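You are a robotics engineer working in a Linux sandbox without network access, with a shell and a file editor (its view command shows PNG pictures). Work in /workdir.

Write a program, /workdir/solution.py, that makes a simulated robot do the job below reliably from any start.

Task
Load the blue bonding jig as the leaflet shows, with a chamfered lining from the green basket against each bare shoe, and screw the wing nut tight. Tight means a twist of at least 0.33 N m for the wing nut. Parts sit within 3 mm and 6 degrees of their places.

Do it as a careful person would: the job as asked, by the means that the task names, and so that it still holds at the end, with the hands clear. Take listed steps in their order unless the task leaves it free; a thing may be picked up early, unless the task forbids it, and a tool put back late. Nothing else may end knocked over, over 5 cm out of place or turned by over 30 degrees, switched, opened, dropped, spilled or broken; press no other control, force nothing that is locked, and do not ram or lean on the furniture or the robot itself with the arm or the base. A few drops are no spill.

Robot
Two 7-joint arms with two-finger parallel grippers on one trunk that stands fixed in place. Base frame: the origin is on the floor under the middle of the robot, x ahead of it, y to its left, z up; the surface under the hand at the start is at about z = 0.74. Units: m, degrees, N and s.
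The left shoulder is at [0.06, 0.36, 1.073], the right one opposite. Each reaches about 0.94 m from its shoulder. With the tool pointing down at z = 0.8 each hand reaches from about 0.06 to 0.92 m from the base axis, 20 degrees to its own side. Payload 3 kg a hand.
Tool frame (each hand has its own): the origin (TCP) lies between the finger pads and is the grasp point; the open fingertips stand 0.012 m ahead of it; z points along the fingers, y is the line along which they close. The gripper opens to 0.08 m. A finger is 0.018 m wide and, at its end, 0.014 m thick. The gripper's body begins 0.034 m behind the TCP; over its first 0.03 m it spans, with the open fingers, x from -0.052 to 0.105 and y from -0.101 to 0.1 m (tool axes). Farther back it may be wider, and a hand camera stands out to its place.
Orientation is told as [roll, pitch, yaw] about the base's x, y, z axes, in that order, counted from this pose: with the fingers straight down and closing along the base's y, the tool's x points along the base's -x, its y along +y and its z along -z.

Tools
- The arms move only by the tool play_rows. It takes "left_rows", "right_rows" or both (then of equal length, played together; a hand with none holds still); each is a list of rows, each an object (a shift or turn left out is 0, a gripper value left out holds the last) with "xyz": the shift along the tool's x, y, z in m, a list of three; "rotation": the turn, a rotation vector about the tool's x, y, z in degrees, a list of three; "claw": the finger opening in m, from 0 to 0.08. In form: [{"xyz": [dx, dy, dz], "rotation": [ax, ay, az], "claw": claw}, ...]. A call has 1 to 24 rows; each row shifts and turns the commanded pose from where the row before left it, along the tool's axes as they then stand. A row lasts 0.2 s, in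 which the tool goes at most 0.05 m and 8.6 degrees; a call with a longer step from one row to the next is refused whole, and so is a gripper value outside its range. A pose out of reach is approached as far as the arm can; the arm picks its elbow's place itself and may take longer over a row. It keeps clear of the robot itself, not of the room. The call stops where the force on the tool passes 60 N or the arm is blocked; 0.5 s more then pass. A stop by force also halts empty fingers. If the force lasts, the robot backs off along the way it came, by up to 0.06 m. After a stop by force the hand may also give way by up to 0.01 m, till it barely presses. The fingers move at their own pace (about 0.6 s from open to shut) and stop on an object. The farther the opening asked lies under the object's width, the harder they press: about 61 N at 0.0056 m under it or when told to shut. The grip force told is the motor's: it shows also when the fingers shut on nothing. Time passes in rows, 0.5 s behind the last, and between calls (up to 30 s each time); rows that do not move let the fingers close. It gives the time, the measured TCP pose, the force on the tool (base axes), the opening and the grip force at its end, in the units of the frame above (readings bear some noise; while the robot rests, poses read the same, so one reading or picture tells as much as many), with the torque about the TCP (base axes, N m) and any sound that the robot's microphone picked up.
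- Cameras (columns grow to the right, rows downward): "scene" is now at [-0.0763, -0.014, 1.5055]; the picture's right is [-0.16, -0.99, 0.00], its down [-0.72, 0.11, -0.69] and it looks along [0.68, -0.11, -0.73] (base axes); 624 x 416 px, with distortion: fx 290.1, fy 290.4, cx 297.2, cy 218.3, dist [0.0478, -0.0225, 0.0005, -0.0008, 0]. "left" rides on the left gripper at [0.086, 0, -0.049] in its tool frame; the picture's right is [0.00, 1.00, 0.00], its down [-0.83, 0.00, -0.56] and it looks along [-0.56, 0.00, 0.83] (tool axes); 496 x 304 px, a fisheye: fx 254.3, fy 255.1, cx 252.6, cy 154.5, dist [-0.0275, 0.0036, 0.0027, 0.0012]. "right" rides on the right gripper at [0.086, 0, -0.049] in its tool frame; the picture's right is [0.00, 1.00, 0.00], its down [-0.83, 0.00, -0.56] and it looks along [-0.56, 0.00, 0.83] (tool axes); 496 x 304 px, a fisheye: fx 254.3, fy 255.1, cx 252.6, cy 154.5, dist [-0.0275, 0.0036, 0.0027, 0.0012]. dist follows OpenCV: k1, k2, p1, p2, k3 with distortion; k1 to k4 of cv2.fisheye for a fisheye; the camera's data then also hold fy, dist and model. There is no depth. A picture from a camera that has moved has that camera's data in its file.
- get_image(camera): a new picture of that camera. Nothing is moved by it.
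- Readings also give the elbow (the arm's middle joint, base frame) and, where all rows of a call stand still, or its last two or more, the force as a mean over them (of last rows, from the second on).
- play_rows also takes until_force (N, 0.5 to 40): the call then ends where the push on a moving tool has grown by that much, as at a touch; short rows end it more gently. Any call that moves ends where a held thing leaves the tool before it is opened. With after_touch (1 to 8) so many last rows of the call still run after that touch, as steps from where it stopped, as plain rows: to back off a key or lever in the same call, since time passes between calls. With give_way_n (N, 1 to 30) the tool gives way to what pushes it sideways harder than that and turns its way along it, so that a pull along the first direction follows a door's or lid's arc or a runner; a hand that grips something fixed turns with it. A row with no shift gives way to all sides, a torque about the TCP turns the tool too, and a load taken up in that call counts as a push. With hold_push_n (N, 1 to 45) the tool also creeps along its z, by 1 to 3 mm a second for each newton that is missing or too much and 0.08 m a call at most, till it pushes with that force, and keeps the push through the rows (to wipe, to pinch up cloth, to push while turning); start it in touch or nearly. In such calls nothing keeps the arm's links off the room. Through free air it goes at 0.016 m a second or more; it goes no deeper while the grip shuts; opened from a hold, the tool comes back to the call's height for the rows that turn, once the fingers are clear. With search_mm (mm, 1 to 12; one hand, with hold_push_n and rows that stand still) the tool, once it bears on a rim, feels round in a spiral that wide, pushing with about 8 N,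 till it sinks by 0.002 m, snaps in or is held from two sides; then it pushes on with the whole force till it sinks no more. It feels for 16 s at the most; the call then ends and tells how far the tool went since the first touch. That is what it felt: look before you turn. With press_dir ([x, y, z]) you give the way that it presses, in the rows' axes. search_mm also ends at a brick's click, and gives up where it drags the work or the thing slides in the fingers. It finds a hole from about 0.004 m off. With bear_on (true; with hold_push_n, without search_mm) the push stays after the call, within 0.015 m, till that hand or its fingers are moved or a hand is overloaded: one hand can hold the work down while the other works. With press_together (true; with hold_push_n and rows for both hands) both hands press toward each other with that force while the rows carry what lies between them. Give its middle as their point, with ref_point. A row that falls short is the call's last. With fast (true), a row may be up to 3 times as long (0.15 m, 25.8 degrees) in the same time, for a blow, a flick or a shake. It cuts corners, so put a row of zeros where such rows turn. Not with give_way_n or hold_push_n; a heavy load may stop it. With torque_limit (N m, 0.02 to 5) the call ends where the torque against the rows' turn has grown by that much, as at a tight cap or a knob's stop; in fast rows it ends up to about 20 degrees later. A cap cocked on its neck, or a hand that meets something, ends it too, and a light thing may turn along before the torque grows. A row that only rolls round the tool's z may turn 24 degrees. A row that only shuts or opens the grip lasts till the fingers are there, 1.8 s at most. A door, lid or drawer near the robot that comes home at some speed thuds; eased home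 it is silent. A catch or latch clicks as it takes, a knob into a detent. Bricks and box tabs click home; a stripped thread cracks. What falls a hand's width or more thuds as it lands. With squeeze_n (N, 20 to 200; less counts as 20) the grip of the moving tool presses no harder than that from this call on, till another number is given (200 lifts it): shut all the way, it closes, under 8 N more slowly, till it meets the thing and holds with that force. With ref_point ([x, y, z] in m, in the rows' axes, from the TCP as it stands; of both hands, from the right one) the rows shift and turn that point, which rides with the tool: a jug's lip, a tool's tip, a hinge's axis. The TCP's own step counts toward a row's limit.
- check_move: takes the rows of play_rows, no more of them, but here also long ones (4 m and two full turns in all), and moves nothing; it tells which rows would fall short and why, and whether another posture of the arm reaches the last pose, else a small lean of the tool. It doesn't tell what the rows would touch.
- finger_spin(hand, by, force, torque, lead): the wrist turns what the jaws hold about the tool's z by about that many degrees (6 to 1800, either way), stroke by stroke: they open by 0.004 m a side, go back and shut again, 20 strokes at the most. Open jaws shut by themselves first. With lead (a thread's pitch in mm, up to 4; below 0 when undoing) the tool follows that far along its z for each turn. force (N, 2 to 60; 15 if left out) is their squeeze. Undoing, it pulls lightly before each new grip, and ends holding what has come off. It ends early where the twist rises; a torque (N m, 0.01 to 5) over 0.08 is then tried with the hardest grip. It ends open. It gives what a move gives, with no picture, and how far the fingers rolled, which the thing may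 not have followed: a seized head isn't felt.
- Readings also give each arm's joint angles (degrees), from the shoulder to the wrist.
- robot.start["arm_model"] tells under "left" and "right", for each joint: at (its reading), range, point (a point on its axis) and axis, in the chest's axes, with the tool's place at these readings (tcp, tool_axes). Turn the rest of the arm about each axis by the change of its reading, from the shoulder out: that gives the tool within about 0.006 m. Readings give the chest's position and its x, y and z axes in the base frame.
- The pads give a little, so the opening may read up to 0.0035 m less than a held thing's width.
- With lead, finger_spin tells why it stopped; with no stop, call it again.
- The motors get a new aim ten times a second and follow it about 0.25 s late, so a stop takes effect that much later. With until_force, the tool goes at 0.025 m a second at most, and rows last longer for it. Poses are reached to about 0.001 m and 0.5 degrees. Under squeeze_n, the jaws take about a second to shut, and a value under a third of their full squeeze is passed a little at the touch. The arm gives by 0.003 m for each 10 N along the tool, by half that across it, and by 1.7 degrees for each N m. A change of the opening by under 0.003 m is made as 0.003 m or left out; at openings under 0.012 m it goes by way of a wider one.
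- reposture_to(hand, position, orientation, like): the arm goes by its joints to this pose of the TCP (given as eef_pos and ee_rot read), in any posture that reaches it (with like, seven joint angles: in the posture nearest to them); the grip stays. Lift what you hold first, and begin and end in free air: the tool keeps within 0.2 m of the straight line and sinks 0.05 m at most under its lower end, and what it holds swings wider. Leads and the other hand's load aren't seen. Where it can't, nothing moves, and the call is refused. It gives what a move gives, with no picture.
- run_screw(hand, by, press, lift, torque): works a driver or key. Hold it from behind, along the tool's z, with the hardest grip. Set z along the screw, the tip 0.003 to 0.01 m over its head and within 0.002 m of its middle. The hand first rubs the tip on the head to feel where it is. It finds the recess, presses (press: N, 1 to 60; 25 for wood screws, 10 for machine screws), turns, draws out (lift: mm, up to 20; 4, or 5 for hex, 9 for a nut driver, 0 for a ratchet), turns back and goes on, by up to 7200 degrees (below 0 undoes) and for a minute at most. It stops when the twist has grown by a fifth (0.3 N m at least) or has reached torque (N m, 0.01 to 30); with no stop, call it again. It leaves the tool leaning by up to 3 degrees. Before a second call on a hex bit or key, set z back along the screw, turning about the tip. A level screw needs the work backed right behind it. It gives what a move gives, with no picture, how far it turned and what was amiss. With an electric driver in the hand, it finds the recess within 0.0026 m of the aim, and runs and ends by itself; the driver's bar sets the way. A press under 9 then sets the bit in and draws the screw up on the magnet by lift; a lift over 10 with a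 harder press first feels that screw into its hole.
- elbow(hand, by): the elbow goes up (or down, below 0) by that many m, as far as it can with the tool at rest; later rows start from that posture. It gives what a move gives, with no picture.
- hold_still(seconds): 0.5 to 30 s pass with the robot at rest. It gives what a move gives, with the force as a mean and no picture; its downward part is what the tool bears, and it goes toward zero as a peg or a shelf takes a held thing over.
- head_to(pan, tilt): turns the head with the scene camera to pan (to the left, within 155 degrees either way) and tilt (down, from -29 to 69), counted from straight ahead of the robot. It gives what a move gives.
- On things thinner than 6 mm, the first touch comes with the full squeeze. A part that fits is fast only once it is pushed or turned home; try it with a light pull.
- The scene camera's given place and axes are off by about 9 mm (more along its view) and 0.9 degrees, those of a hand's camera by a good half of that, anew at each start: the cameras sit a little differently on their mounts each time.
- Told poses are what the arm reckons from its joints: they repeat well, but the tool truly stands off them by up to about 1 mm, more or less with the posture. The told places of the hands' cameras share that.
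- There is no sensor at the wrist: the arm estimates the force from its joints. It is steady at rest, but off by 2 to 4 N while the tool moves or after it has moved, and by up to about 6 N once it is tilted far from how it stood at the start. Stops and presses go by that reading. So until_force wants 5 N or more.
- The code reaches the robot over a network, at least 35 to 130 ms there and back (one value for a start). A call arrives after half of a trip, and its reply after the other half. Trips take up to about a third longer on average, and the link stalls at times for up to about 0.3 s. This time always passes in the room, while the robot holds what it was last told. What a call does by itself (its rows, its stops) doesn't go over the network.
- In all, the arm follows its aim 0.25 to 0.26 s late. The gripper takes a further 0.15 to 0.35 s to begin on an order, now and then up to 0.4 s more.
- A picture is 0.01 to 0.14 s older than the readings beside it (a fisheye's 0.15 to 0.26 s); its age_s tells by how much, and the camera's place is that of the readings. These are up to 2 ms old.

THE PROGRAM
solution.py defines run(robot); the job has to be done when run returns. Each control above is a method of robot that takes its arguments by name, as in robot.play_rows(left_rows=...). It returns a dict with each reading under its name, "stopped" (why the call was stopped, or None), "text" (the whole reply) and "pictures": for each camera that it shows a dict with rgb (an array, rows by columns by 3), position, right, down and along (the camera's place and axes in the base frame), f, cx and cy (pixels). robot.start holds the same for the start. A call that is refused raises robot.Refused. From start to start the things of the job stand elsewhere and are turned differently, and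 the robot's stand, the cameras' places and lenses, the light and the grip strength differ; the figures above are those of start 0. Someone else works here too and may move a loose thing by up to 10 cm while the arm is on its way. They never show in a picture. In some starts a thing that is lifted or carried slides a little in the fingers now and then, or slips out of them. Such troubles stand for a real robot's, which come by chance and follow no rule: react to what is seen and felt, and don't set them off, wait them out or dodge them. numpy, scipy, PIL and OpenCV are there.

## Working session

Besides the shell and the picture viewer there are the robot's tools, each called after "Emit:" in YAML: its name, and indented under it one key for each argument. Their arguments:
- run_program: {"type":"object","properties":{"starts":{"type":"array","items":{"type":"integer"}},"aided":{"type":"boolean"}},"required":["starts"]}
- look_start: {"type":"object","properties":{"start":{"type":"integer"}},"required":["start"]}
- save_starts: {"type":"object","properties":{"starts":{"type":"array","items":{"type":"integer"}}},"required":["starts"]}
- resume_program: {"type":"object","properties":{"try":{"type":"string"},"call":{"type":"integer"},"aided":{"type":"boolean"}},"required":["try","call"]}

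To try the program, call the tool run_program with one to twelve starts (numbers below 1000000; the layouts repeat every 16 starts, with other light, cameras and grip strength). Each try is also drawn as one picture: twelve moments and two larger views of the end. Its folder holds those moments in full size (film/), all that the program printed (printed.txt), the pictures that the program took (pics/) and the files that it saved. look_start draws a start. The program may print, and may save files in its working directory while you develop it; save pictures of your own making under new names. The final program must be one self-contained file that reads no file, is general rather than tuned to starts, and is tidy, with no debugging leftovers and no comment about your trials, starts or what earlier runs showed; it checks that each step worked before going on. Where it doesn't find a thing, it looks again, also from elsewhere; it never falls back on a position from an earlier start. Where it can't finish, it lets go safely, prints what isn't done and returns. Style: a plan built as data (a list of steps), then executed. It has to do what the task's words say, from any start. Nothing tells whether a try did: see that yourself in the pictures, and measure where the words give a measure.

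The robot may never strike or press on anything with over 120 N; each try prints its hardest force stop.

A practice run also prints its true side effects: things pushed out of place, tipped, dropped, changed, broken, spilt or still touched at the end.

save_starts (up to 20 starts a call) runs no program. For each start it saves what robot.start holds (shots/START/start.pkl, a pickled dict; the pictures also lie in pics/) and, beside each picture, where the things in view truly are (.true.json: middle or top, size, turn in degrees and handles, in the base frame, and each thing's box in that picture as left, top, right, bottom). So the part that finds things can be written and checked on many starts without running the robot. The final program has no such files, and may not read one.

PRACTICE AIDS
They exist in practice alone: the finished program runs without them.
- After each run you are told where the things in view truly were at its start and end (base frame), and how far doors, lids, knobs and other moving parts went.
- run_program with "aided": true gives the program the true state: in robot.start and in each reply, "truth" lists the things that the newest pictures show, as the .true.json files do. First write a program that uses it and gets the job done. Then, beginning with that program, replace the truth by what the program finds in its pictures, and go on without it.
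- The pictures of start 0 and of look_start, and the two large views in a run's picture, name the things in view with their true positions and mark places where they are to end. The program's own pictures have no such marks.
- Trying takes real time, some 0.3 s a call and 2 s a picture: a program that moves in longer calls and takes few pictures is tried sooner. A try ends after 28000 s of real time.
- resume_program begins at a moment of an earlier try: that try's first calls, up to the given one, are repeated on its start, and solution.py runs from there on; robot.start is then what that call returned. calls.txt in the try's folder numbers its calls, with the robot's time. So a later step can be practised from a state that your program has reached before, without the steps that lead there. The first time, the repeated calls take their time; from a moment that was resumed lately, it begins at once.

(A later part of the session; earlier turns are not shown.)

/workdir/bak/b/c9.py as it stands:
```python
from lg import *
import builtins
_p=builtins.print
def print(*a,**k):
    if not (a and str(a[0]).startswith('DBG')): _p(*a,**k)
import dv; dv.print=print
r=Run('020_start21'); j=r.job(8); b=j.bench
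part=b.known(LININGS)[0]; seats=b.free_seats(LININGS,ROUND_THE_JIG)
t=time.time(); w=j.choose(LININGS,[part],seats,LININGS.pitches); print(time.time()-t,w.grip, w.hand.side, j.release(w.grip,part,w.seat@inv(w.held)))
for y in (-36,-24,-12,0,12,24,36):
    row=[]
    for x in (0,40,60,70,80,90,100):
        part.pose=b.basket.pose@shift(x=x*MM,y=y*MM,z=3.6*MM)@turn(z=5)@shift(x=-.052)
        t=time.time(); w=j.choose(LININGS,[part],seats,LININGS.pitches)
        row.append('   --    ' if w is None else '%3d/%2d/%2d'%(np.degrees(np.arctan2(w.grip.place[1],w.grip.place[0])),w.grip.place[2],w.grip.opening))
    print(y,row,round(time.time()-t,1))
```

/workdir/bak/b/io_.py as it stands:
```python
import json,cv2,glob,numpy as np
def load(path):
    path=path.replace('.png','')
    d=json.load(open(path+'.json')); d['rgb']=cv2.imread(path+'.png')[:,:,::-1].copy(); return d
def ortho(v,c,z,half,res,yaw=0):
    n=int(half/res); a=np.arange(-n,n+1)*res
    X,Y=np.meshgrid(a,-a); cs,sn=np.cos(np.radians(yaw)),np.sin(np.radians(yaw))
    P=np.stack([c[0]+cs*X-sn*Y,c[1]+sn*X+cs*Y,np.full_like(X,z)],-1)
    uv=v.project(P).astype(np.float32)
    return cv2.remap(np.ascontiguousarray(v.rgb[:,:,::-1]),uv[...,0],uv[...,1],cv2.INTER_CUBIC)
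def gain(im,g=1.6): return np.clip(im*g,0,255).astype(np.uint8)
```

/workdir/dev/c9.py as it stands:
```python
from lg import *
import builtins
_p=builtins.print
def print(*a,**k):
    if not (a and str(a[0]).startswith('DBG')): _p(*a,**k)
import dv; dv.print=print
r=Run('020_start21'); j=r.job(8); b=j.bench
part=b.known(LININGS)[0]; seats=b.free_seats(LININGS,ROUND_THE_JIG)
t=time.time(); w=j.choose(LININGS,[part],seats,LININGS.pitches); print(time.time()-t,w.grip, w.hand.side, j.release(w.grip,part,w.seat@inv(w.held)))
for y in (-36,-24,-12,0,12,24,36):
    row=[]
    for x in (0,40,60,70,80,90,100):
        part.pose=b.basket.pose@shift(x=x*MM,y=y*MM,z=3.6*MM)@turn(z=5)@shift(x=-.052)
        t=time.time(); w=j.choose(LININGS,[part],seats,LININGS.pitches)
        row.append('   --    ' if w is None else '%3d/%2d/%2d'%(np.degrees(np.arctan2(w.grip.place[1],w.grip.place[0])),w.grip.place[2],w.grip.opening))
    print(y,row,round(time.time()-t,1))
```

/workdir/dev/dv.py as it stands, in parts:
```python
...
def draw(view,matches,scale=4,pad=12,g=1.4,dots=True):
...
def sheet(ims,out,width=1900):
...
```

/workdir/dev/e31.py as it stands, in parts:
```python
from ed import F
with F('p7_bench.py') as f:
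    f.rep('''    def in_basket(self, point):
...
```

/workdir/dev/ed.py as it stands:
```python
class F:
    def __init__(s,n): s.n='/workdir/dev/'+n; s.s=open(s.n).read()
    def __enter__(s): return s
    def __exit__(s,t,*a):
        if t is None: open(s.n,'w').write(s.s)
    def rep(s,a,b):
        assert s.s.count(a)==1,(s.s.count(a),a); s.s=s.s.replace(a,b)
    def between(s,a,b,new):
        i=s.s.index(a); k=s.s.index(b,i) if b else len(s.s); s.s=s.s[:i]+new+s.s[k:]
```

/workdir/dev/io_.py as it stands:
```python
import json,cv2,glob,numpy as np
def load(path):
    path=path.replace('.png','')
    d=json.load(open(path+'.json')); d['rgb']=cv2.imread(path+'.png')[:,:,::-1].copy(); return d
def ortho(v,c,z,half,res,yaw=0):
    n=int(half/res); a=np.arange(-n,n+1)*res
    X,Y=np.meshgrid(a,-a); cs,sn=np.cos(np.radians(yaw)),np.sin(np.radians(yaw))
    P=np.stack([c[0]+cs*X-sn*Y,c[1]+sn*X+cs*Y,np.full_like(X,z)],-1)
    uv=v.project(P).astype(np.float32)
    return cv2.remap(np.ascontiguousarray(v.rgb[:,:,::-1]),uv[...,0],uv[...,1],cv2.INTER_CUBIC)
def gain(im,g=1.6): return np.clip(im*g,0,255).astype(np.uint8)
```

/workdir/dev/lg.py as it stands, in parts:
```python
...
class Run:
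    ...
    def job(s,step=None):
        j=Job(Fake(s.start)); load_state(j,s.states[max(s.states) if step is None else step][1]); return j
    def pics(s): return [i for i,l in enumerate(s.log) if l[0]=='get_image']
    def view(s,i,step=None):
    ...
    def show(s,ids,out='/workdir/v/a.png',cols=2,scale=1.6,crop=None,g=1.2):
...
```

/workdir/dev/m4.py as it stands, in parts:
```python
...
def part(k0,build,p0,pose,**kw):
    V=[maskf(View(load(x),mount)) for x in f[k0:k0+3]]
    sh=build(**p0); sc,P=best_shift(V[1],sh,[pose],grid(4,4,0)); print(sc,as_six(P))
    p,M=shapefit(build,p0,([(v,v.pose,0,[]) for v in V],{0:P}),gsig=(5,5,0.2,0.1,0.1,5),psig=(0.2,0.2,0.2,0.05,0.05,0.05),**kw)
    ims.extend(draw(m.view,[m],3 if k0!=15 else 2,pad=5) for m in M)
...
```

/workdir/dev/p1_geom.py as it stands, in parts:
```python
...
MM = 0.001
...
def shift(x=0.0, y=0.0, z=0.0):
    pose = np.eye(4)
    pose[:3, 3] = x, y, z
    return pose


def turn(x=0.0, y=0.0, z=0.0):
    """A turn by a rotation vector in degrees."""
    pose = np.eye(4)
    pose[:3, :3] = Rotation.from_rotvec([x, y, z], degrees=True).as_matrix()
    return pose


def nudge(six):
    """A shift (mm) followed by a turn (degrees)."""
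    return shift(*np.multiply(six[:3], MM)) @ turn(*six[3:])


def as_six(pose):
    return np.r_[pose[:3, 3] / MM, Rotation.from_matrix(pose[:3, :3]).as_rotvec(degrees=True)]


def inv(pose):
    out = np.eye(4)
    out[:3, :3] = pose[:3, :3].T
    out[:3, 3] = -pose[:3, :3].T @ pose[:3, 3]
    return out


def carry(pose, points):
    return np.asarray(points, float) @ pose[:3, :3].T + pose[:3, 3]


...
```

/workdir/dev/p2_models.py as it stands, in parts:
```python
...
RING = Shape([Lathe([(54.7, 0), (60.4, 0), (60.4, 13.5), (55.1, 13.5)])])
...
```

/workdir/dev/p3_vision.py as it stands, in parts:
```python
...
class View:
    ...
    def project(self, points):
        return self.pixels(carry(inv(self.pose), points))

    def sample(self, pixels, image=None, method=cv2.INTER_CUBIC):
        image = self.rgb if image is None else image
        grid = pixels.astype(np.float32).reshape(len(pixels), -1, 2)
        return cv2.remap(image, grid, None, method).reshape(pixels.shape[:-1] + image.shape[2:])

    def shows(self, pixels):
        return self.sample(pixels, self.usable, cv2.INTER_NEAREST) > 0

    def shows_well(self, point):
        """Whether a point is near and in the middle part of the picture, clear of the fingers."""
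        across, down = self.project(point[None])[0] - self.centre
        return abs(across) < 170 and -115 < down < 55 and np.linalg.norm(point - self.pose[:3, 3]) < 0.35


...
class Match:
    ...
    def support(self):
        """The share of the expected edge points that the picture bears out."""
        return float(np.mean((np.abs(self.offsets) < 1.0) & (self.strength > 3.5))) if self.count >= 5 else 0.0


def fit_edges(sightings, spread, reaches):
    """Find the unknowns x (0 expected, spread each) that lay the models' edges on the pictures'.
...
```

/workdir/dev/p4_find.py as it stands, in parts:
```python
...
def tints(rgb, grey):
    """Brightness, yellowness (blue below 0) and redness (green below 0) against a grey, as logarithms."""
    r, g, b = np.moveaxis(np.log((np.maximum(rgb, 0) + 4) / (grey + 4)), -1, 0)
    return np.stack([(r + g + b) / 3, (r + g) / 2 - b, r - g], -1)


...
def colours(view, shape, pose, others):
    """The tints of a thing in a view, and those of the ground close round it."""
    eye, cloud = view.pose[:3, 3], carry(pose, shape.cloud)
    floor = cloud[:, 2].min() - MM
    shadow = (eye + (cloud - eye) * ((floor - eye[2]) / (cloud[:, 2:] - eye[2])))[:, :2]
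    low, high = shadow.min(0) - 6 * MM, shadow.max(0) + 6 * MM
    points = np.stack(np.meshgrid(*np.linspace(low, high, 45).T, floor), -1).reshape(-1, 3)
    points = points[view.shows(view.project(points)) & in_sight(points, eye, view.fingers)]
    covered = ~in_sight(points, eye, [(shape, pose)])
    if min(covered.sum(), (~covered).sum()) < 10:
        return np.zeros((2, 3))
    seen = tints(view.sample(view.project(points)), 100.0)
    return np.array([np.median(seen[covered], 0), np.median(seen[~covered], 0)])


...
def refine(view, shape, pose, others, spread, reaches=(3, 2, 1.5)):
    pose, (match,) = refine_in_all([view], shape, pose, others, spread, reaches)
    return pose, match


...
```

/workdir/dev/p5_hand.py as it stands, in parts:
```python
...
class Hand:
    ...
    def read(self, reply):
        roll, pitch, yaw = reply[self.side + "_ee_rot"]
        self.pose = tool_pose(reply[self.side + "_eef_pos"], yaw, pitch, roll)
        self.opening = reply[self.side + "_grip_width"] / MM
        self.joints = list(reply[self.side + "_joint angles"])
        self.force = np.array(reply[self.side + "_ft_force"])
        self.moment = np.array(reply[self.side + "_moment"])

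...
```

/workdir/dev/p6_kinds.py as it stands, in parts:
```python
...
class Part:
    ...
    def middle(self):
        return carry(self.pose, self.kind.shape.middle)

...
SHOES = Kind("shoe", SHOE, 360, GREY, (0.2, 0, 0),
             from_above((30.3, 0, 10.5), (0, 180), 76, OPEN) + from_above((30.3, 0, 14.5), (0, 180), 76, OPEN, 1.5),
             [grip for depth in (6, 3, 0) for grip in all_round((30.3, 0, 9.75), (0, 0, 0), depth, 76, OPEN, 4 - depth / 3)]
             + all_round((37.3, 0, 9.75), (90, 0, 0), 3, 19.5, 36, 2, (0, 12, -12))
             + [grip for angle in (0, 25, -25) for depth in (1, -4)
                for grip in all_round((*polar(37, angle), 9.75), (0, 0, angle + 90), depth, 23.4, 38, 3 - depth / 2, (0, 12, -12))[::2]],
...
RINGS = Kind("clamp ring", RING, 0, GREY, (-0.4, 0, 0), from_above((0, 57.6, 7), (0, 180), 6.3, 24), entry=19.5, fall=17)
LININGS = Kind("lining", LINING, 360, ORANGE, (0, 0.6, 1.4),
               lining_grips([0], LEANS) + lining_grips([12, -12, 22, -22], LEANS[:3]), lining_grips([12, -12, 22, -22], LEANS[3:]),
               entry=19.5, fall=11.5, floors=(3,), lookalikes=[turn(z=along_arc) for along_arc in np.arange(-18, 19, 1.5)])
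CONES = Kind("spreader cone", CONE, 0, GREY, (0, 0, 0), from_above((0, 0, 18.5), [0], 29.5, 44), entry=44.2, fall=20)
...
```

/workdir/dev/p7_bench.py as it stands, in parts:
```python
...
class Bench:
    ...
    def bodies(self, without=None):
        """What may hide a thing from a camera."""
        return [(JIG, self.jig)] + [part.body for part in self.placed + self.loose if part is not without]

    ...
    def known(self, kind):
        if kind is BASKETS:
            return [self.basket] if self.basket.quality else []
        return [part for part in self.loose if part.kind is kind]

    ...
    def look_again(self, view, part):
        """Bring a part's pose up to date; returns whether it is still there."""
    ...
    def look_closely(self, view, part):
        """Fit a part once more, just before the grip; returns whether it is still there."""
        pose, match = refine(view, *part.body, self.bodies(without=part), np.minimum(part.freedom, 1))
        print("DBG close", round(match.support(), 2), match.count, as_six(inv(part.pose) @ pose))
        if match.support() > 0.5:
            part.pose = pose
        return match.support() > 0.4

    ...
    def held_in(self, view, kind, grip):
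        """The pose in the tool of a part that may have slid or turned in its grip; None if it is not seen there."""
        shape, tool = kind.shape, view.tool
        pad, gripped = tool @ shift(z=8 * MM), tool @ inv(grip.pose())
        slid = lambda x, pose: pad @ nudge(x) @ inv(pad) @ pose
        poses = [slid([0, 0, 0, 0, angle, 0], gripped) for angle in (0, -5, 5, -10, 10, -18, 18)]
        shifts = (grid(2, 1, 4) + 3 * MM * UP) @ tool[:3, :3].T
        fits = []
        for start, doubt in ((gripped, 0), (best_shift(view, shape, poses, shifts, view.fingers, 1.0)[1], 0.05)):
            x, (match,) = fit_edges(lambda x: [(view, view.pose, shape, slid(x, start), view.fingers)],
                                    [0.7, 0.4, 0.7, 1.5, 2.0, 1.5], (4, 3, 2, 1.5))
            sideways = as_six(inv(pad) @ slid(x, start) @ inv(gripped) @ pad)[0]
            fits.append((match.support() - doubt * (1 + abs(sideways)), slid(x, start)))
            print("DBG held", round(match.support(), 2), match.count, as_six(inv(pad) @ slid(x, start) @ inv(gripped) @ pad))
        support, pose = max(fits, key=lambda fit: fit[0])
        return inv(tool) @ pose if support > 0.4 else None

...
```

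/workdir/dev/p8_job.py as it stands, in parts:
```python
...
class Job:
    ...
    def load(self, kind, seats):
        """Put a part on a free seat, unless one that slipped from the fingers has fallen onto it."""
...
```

```bash
cd /workdir/dev && python -c "
from lg import *
r=Run('028_start32'); p=r.pics(); r.show(p[7:10],cols=3,scale=1.25,out='../v/a.png',g=1)
r=Run('028_start38'); p=r.pics(); r.show(p[8:14],cols=3,scale=1.25,out='../v/b.png',g=1)
cv2.imwrite('../v/a.png',np.vstack([cv2.imread('../v/a.png'),cv2.imread('../v/b.png')]))"
```

```text
(no output)
```

View /workdir/v/a.png

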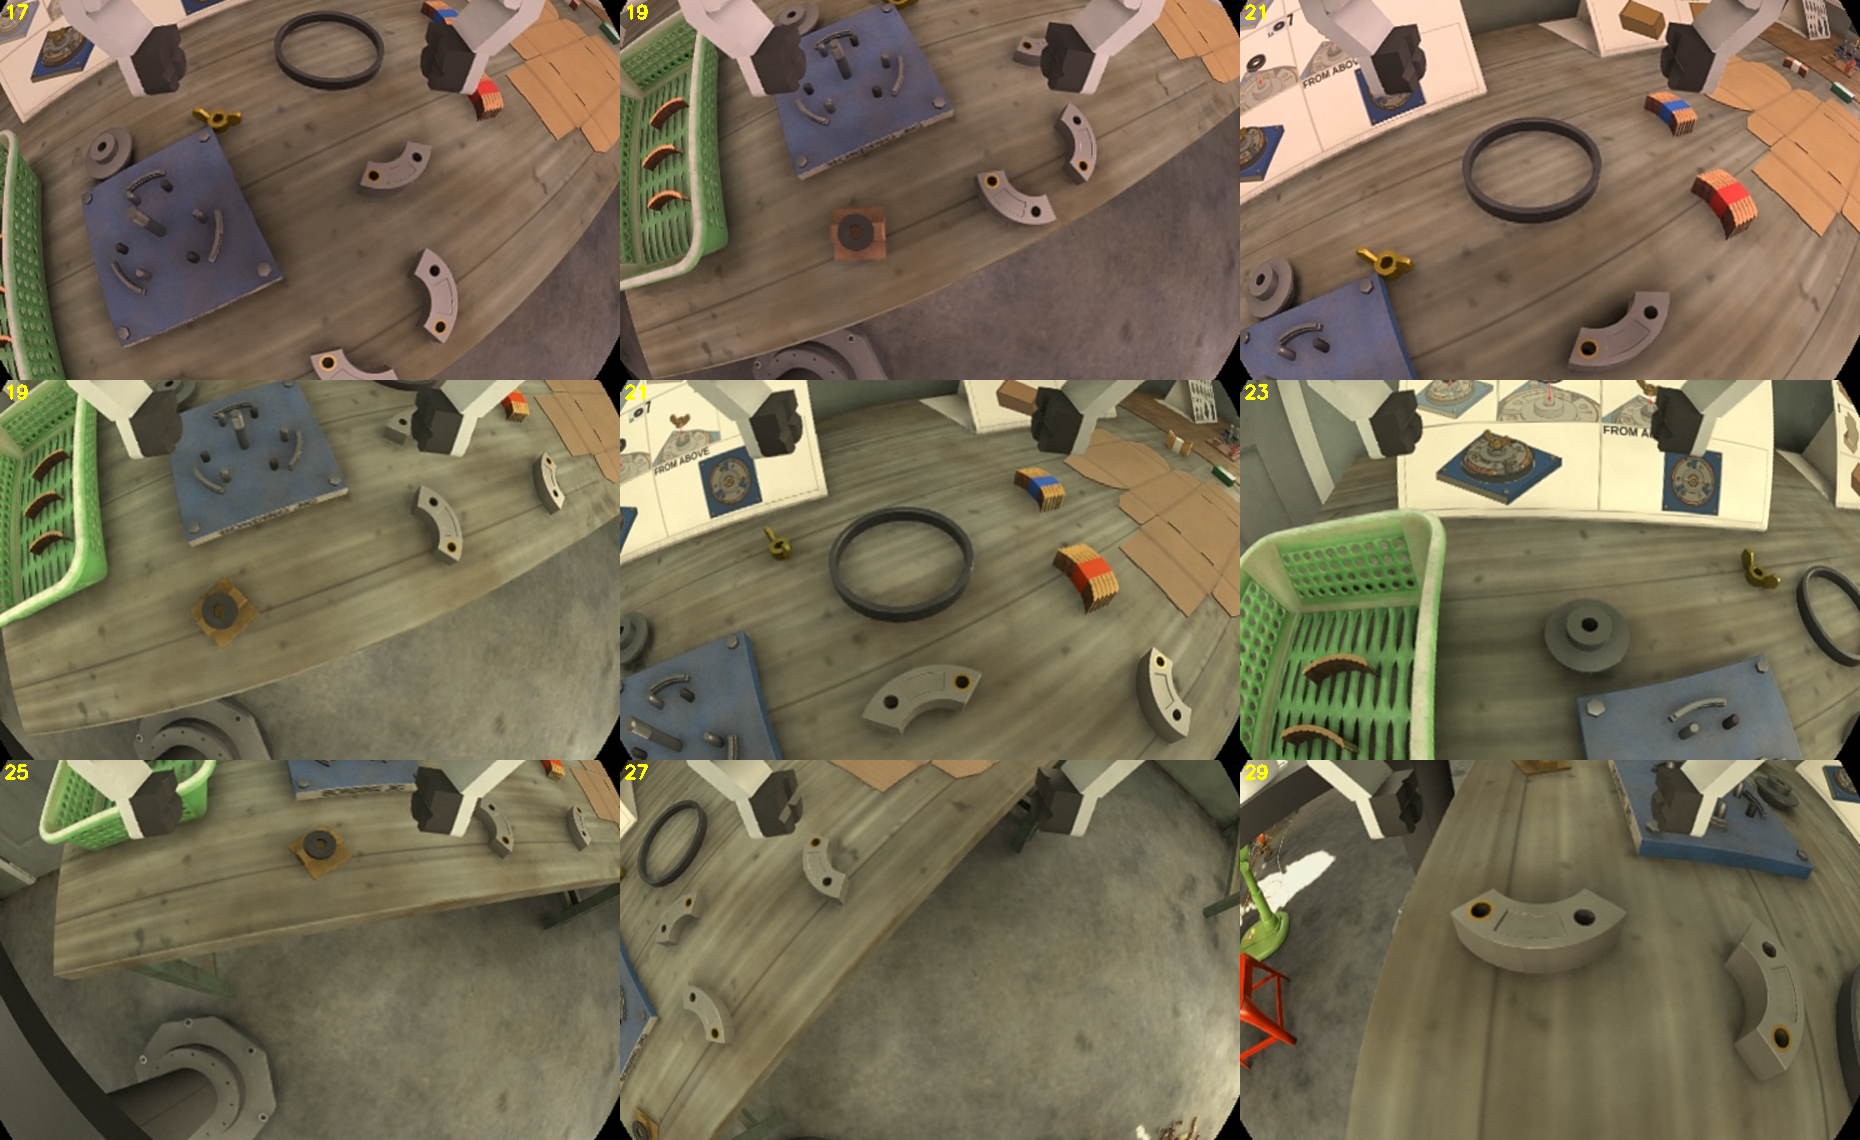

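```bash
cd /workdir/dev && cat > c27.py <<'E'
exec(open('c9.py').read().split("r=Run(")[0])
def white(v):
    m=np.zeros(v.usable.shape,np.uint8)
    for s,p in v.fingers: cv2.fillConvexPoly(m,cv2.convexHull(v.project(carry(p,s.points[s.points[:,2]>-0.0215])).astype(np.int32)),1)
    m=cv2.erode(m*v.usable,np.ones((7,7)))>0
    px=v.rgb[m]; px=px[px.max(1)<240]
    t=tints(px,100.); return np.r_[np.median(t,0)[1:],tints(px.mean(0),100.)[1:]]
rows=[]
for d in sorted(glob.glob('../runs/02[0-8]_start*/log.pkl')):
    name=d.split('/')[-2]; r=Run(name)
    if 2 not in r.states: continue
    b=r.job(2).bench; parts=list(b.loose)
    if name=='028_start32':
        for k,c,y in [(SHOES,(0.585,-0.26),168),(SHOES,(0.658,-0.307),-68),(SHOES,(0.756,-0.259),-137),(RINGS,(0.894,-0.17),0),(CONES,(0.707,0.011),0)]:
            parts.append(Part(k,shift(*c,b.table)@turn(z=y)@shift(*-k.shape.middle[:2])))
    if 7 in r.states: parts+=r.job(7).bench.known(LININGS)
    n={}
    for i in r.pics()[1:70]:
        v=r.view(i)
        for p in parts:
            if n.get(p.kind,0)<6 and v.shows_well(p.middle):
                pose,m=refine(v,*p.body,[],p.freedom)
                if m.support()>0.65:
                    n[p.kind]=n.get(p.kind,0)+1
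                    t,g=colours(v,p.kind.shape,pose,[]); rows.append((name,i,p.kind.name,np.r_[t[1:],g[1:],white(v)]))
pickle.dump(rows,open('hues.pkl','wb'))
E
time python c27.py; cat > c28.py <<'E'
from dv import *
rows=pickle.load(open('hues.pkl','rb')); print(len({r[0][4:] for r in rows}))
for k in sorted({r[2] for r in rows}):
    A=np.array([r[3] for r in rows if r[2]==k]); print(k,len(A))
    for nm,ref in (('abs',0),('ground',A[:,2:4]),('fmed',A[:,4:6]),('fmean',A[:,6:8])):
        D=A[:,:2]-ref; print('   ',nm,np.percentile(D[:,0],[0,3,50,97,100]),np.percentile(D[:,1],[0,3,50,97,100]))
A=np.array([r[3] for r in rows if r[2] in('shoe','clamp ring')]); D=A[:,2:4]-A[:,6:8]; print('table',np.percentile(D,[0,3,50,97,100],axis=0).T)
E
python c28.py
```

```text
28
clamp ring 117
    abs [-0.15 -0.06  0.08  0.19  0.22] [-0.17 -0.17  0.04  0.17  0.19]
    ground [-0.19 -0.19 -0.11 -0.07 -0.05] [-0.08 -0.08 -0.03  0.01  0.01]
    fmed [-0.06 -0.05 -0.01  0.05  0.09] [-0.04 -0.02  0.01  0.06  0.06]
    fmean [-0.06 -0.04 -0.    0.06  0.09] [-0.02 -0.02  0.01  0.05  0.07]
lining 140
    abs [0.31 0.35 0.5  0.73 0.91] [0.   0.05 0.24 0.3  0.34]
    ground [0.08 0.09 0.21 0.45 0.69] [0.38 0.42 0.52 0.64 0.68]
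    fmed [0.31 0.32 0.46 0.63 0.83] [0.15 0.18 0.23 0.31 0.32]
    fmean [0.31 0.32 0.46 0.63 0.84] [0.16 0.18 0.24 0.32 0.35]
shoe 207
    abs [-0.07 -0.06  0.11  0.26  0.28] [-0.15 -0.14  0.03  0.17  0.19]
    ground [-0.2  -0.17 -0.07 -0.01  0.03] [-0.1  -0.08 -0.03  0.01  0.02]
    fmed [-0.08 -0.    0.04  0.1   0.13] [-0.02 -0.01  0.02  0.05  0.06]
    fmean [-0.07  0.01  0.04  0.1   0.14] [-0.01 -0.01  0.02  0.05  0.07]
spreader cone 146
    abs [-0.08 -0.02  0.1   0.22  0.23] [-0.16 -0.1   0.01  0.17  0.18]
    ground [-0.16 -0.15 -0.09 -0.02  0.01] [-0.12 -0.1  -0.04 -0.01  0.  ]
    fmed [-0.07 -0.04  0.01  0.07  0.1 ] [-0.04 -0.03  0.01  0.04  0.07]
    fmean [-0.07 -0.04  0.02  0.08  0.1 ] [-0.03 -0.02  0.01  0.04  0.07]
washer 169
    abs [-0.13 -0.08  0.06  0.17  0.23] [-0.15 -0.14  0.03  0.1   0.16]
    ground [-0.46 -0.4  -0.31 -0.15 -0.1 ] [-0.22 -0.2  -0.15 -0.05 -0.02]
    fmed [-0.08 -0.04  0.01  0.07  0.07] [-0.   -0.    0.03  0.07  0.08]
    fmean [-0.07 -0.03  0.01  0.07  0.07] [-0.    0.    0.03  0.08  0.09]
wing nut 139
    abs [0.54 0.57 0.85 1.47 1.61] [0.03 0.04 0.21 0.33 0.35]
    ground [0.4  0.44 0.67 1.15 1.25] [0.03 0.05 0.12 0.21 0.22]
    fmed [0.5  0.58 0.82 1.32 1.47] [0.1  0.12 0.2  0.28 0.29]
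    fmean [0.5  0.58 0.82 1.32 1.49] [0.1  0.13 0.2  0.28 0.3 ]
table [[ 0.01  0.04  0.11  0.18  0.22]
 [-0.02  0.01  0.05  0.11  0.13]]
real	1m3.126s
user	1m3.171s
sys	0m0.379s
```

```bash
cd /workdir/dev && grep -n "picture\|held\|close" ../runs/028_start23/dbg.txt | tail -12 | cut -c1-60 | tr '\n' ' '; grep "picture\|close" ../runs/028_start26/dbg.txt | sed -n 14,17p; python -c "
from lg import *
r=Run('028_start23'); p=[i for i in r.pics() if i>104]; r.show(p[:3],cols=3,scale=1.25,out='../v/a.png',g=1)
r=Run('028_start26'); p=[i for i in r.pics() if i>27]; r.show(p[:3],cols=3,scale=1.25,out='../v/b.png',g=1)
cv2.imwrite('../v/a.png',np.vstack([cv2.imread('../v/a.png'),cv2.imread('../v/b.png')]))"
```

```text
86:   [103] picture 88:   [105] picture 89:DBG close 0.78 1218 [ 0.03  0.23 -0.31 -0.    0.   -0.  ] 92:   [113] picture 93:DBG held 0.32 1095 [0.01 0.07 0.17 0.04 0.35 0.05] 94:DBG held 0.5 1047 [ 1.22  1.41 -1.28 -0.58 -4.31  0.74] 96:   [116] picture 97:DBG held 0.33 1101 [ 0.1   0.16 -0.03  0.01  0.65  0.5 ] 98:DBG held 0.38 1124 [ 0.99  0.73  6.88 -0.34 -5.2  -0.13] 99:   [123] picture 100:   [125] picture 101:   [127] picture    [29] picture
   [31] picture
DBG close 0.32 504 [-0.7   0.24  0.35  0.    0.    0.36]
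   [36] picture
```

View /workdir/v/a.png

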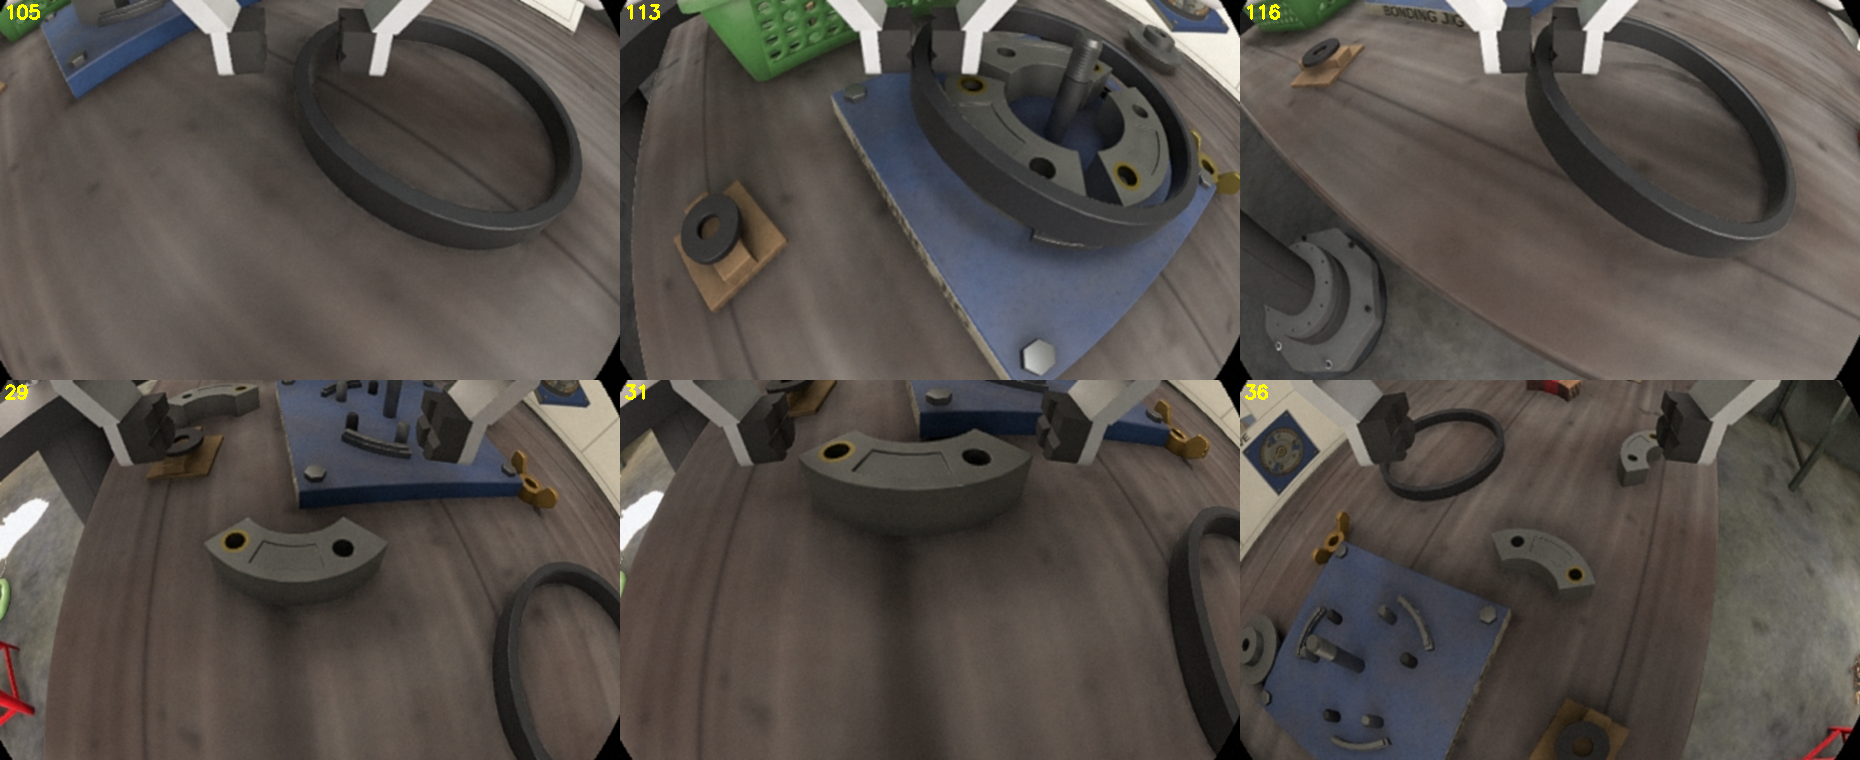

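```bash
cd /workdir/dev && cat > c29.py <<'E'
exec(open('c9.py').read().split("r=Run(")[0])
r=Run('028_start23'); ims=[]
grip=RINGS.grips[0]
for i in (113,116):
    v=r.view(i); tool=v.tool; pad=tool@shift(z=8*MM)
    for g in (RINGS.grips[0],RINGS.grips[7]):
        gripped=tool@inv(g.pose()); slid=lambda x,pose: pad@nudge(x)@inv(pad)@pose
        for reaches in ((4,3,2,1.5),(10,7,5,3,2,1.5),(14,10,7,5,3,2,1.5)):
            x,(m,)=fit_edges(lambda x:[(v,v.pose,RING,slid(x,gripped),v.fingers)],[0.7,0.4,0.7,1.5,2,1.5],reaches); print(i,reaches,x,round(m.support(),2))
        if m.support()>.3: ims.append(draw(v,[m],3))
r=Run('028_start26'); b=r.job(2).bench
p=min(b.known(SHOES),key=lambda p:np.linalg.norm(p.middle[:2]-[.683,-.037])); print(p.middle*1000,b.table)
b.look_again(r.view(29),p); print(p.middle*1000)
v=r.view(31)
for reaches in ((3,2,1.5),(6,4,3,2,1.5),(9,6,4,3,2,1.5)):
    pose,m=refine(v,*p.body,b.bodies(without=p),np.minimum(p.freedom,1),reaches); print(as_six(inv(p.pose)@pose),m.support())
ims.append(draw(v,[m],3))
sheet(ims,'../v/a.png')
E
python c29.py
```

```text
113 (4, 3, 2, 1.5) [0.01 0.07 0.17 0.04 0.35 0.05] 0.32
113 (10, 7, 5, 3, 2, 1.5) [-0.01  0.58  0.59  0.09  0.86 -0.08] 0.33
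113 (14, 10, 7, 5, 3, 2, 1.5) [ 0.    0.82  0.82  0.23  1.17 -0.06] 0.35
113 (4, 3, 2, 1.5) [ 0.07 -0.08  0.15 -0.14  0.18 -0.31] 0.19
113 (10, 7, 5, 3, 2, 1.5) [ 0.08 -0.04 -0.12  0.64 -2.15 -0.36] 0.22
113 (14, 10, 7, 5, 3, 2, 1.5) [ 0.   -0.11  0.18  0.92 -2.77 -0.04] 0.23
116 (4, 3, 2, 1.5) [ 0.1   0.16 -0.03  0.01  0.65  0.5 ] 0.33
116 (10, 7, 5, 3, 2, 1.5) [ 0.18  0.23  0.19 -0.46  2.57  0.82] 0.34
116 (14, 10, 7, 5, 3, 2, 1.5) [0.17 0.44 1.82 0.35 2.31 0.57] 0.34
116 (4, 3, 2, 1.5) [ 0.07 -0.01  0.07 -0.1   0.25 -0.32] 0.21
116 (10, 7, 5, 3, 2, 1.5) [-0.08 -0.24  0.45  0.37  0.07  0.4 ] 0.22
116 (14, 10, 7, 5, 3, 2, 1.5) [-0.05 -0.26  0.45  0.52 -0.12  0.23] 0.23
[683.94 -36.3  757.9 ] 0.7481077781189016
[685.57 -37.77 756.97]
[-0.7   0.24  0.35  0.    0.    0.36] 0.31547619047619047
[-1.55 -0.56  0.66 -0.    0.   -0.49] 0.8353174603174603
[-1.55 -0.56  0.66 -0.    0.   -0.49] 0.8353174603174603
```

View /workdir/v/a.png

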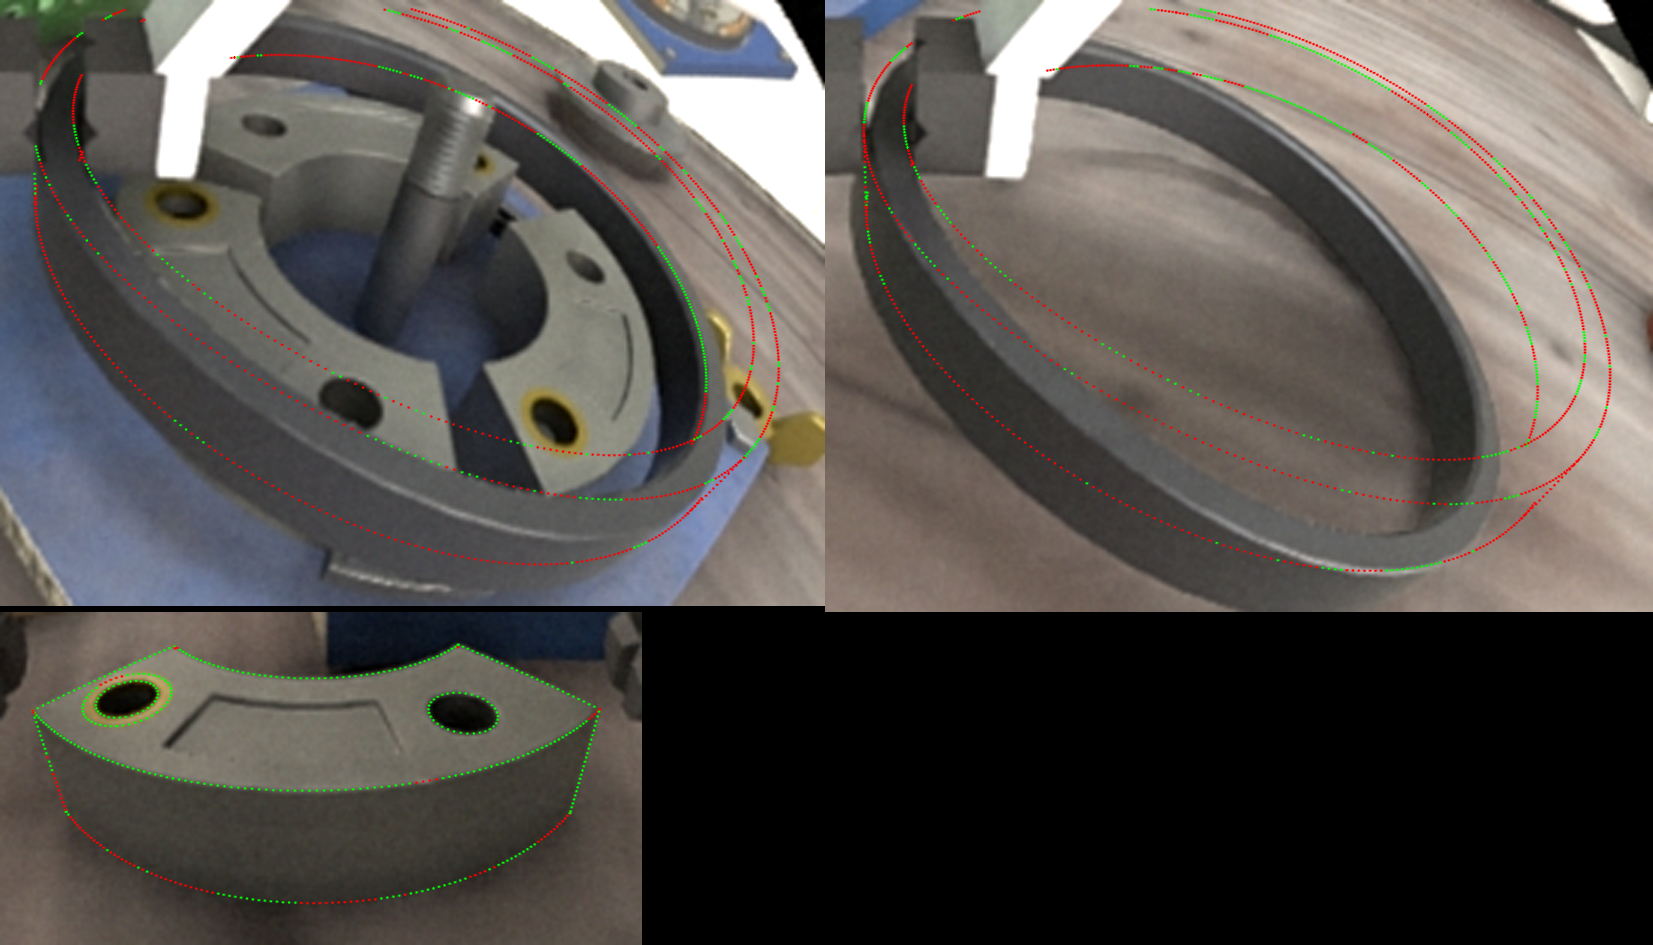

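```bash
cd /workdir/dev && cat > e33.py <<'E'
from ed import F
with F('p7_bench.py') as f:
    f.rep('''        poses = [slid([0, 0, 0, 0, angle, 0], gripped) for angle in (0, -5, 5, -10, 10, -18, 18)]
''','''        overhang = carry(inv(grip.pose()), shape.middle)[1]
        sags = np.sign(overhang) * np.arange(0, 19, 2) if abs(overhang) > 0.03 else [0]
        poses = [slid([0, 0, 0, sag, swing, 0], gripped) for sag in sags for swing in (0, -3, 3, -6, 6, -10, 10, -18, 18)]
''')
    f.rep('np.minimum(part.freedom, 1))','np.minimum(part.freedom, 1), (7, 5, 3, 2, 1.5))')
with F('p3_vision.py') as f:
    f.rep('''    def shows_well(self''','''    def neutral(self):
        """The colour that grey has in this picture, going by the black and white of the fingers."""
        pixels = self.project(np.vstack([carry(pose, shape.cloud) for shape, pose in self.fingers]))
        seen = self.sample(pixels[self.shows(pixels)])
        seen = np.maximum(seen[seen.max(1) < 240], 0) + 4
        return 100 * np.median(seen / seen.mean(1)[:, None], 0)

    def shows_well(self''')
with F('p4_find.py') as f:
    f.rep('seen = tints(view.sample(view.project(points)), 100.0)','seen = tints(view.sample(view.project(points)), view.neutral())')
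E
python e33.py; cat > c30.py <<'E'
from lg import *
r=Run('028_start23'); b=r.job(5).bench
for i in (113,116):
    t=time.time(); b.held_in(r.view(i),RINGS,RINGS.grips[0]); print(time.time()-t)
E
python c30.py; python c27.py; python c28.py | grep -A1 "^[a-z]" | grep -v "^--" | head -12; for d in ../runs/02[18]_start*; do sed -n '/step 5/,/step 6/p' $d/dbg.txt | grep "held\|lowered\|seated" | sed 's/DBG //; s/  */ /g; s/clamp ring//' | cut -c1-50 | sed -n '1p;3p;4p' | tr '\n' '|'; echo; done | grep .
```

```text
DBG held 0.32 1095 [0.01 0.07 0.17 0.04 0.35 0.05]
DBG held 0.65 1172 [-0.99  0.13  3.65 -6.28  0.22 -0.04]
0.8004882335662842
DBG held 0.33 1101 [ 0.1   0.16 -0.03  0.01  0.65  0.5 ]
DBG held 0.87 1177 [ -0.89   0.23   3.76 -13.84   0.65   0.25]
0.777209997177124
clamp ring 117
    abs [-0.07 -0.05 -0.02  0.05  0.08] [-0.03 -0.02  0.01  0.05  0.07]
lining 140
    abs [0.31 0.32 0.46 0.64 0.84] [0.15 0.17 0.23 0.3  0.33]
shoe 207
    abs [-0.07 -0.01  0.04  0.1   0.13] [-0.02 -0.01  0.01  0.05  0.06]
spreader cone 146
    abs [-0.06 -0.04  0.01  0.07  0.09] [-0.04 -0.03  0.    0.03  0.06]
washer 169
    abs [-0.07 -0.04  0.01  0.06  0.07] [-0.01 -0.    0.02  0.07  0.08]
wing nut 139
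    abs [0.49 0.58 0.81 1.31 1.48] [0.09 0.12 0.19 0.27 0.28]
held 0.84 1168 [-0.24 -0.3 -0.48 0.29 -0.02 0.6 ]|lowered 13.8125 0.0 15.147159049069492 [ 1.4 1.8 -|seated  0.88 [ 0.13 0.65 0.78 -0.1 -0.08 0. ] 1.03|
held 0.83 884 [-0.3 0.32 0.52 -0.66 -0.59 -0.68]|lowered 12.75 0.0 13.946534406155786 [ 1.4 -0.9 -4|seated  0.86 [-0.01 -0.05 0.7 0.01 0.13 -0. ] 0.69|
held 0.8 956 [-0.4 0.12 0.17 -0.12 -0.36 -0.68]|lowered 14.875 0.0 15.914723652378004 [-0.3 -0.6 1|seated  0.83 [-0.42 0.3 1.09 0.63 -0.25 -0. ] 1.20|
held 0.66 924 [-0.23 0.15 0.07 0.07 -0.26 -0.51]|lowered 13.8125 0.0 14.394304564647964 [-1.6 0.3 0|seated  0.83 [-0.24 -0.25 0.28 0.03 -0.25 -0. ] 0.|
held 0.8 856 [-0.17 0.31 -0.26 0.31 -0.12 -0.43]|lowered 13.28125 0.0 13.460357498212282 [-0.4 -1.1|seated  0.83 [ 0.08 -0.44 0.23 -0.22 -0.22 -0. ] 0|
held 0.77 981 [-0.1 0.09 -0.47 -0.41 -0.47 -0.96]|lowered 14.34375 0.0 14.229792250671668 [0.8 0.7 1|seated  0.85 [-0.26 -0.12 -0.14 -0.3 -0.17 -0. ] 0|
held 0.77 1026 [-0.12 0.34 -0.04 0.01 0.12 -0.59]|lowered 13.8125 0.0 13.999544102710981 [ 0.2 0. -0|seated  0.84 [-0.08 -1.07 -0.32 0.02 -0.4 -0. ] 1.|
held 0.32 1095 [0.01 0.07 0.17 0.04 0.35 0.05]|held 0.33 1101 [ 0.1 0.16 -0.03 0.01 0.65 0.5 ]|held 0.38 1124 [ 0.99 0.73 6.88 -0.34 -5.2 -0.13]|
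held 0.87 878 [-0.07 0.34 0.78 -0.29 0.1 -0.37]|lowered 12.75 0.0 13.088051963603409 [-0.6 -0.5 -2|seated  0.86 [-0.1 0.51 0.79 0.07 0.2 -0. ] 0.9387|
held 0.83 931 [-0.27 0.37 0.1 0.6 -0.04 -0.95]|lowered 15.40625 0.0 16.077315733686536 [-0.1 1.1 |seated  0.82 [-0.47 -0.83 0.85 0.74 -0.25 -0. ] 1.|
held 0.73 955 [-0.59 0.18 0.45 0.78 -0.47 -1.39]|lowered 14.875 0.0 15.436891407044184 [-0.3 -1.2 -|seated  0.68 [ 0.12 0.48 0.29 -0.03 -0.38 0. ] 0.5|
held 0.5 979 [ 0.25 0.28 -1. -0.03 2.18 -0.65]|lowered 12.75 0.0 13.59197669723 [ 0.2 0.6 -0.7]|seated  0.89 [-0.13 -0.29 0.32 0.11 -0.6 -0. ] 0.4|
held 0.83 1174 [-0.1 0.35 0.02 -0.27 -0.15 -0.49]|lowered 14.34375 0.0 14.476329181686731 [-0.2 1.5 |seated  0.86 [-0.19 -1.39 -0.2 0.04 -0.34 -0. ] 1.|
held 0.83 1150 [-0.05 0.35 -0.65 0.01 0. -0.24]|lowered 13.8125 0.0 14.641870238533027 [2.1 0.3 0.|seated  0.84 [ 0.14 -0.36 0.19 -0.01 0.14 0. ] 0.4|
held 0.57 1183 [-0.01 -0.21 0.11 0.28 -0.31 0.01]|lowered 12.21875 0.0 13.333642962359281 [-1.6 1.5 |seated  0.89 [ 0.47 0.23 0.78 -0.13 -0.15 -0. ] 0.|
held 0.4 902 [0.04 0.32 0.24 0.72 1.52 0.19]|lowered 7.96875 0.0 7.977195719913732 [1.3 1.7 1.1|seated  0.87 [ 0.46 -0.35 0.04 -0.16 0.05 -0. ] 0.|
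held 0.81 910 [-0.73 0.51 0.98 0.68 -0.58 -0.91]|lowered 13.8125 0.0 13.986002555308573 [ 1.5 0.1 -|seated  0.82 [ 0.47 -0.11 0.64 0.15 -0.49 -0. ] 0.|
```

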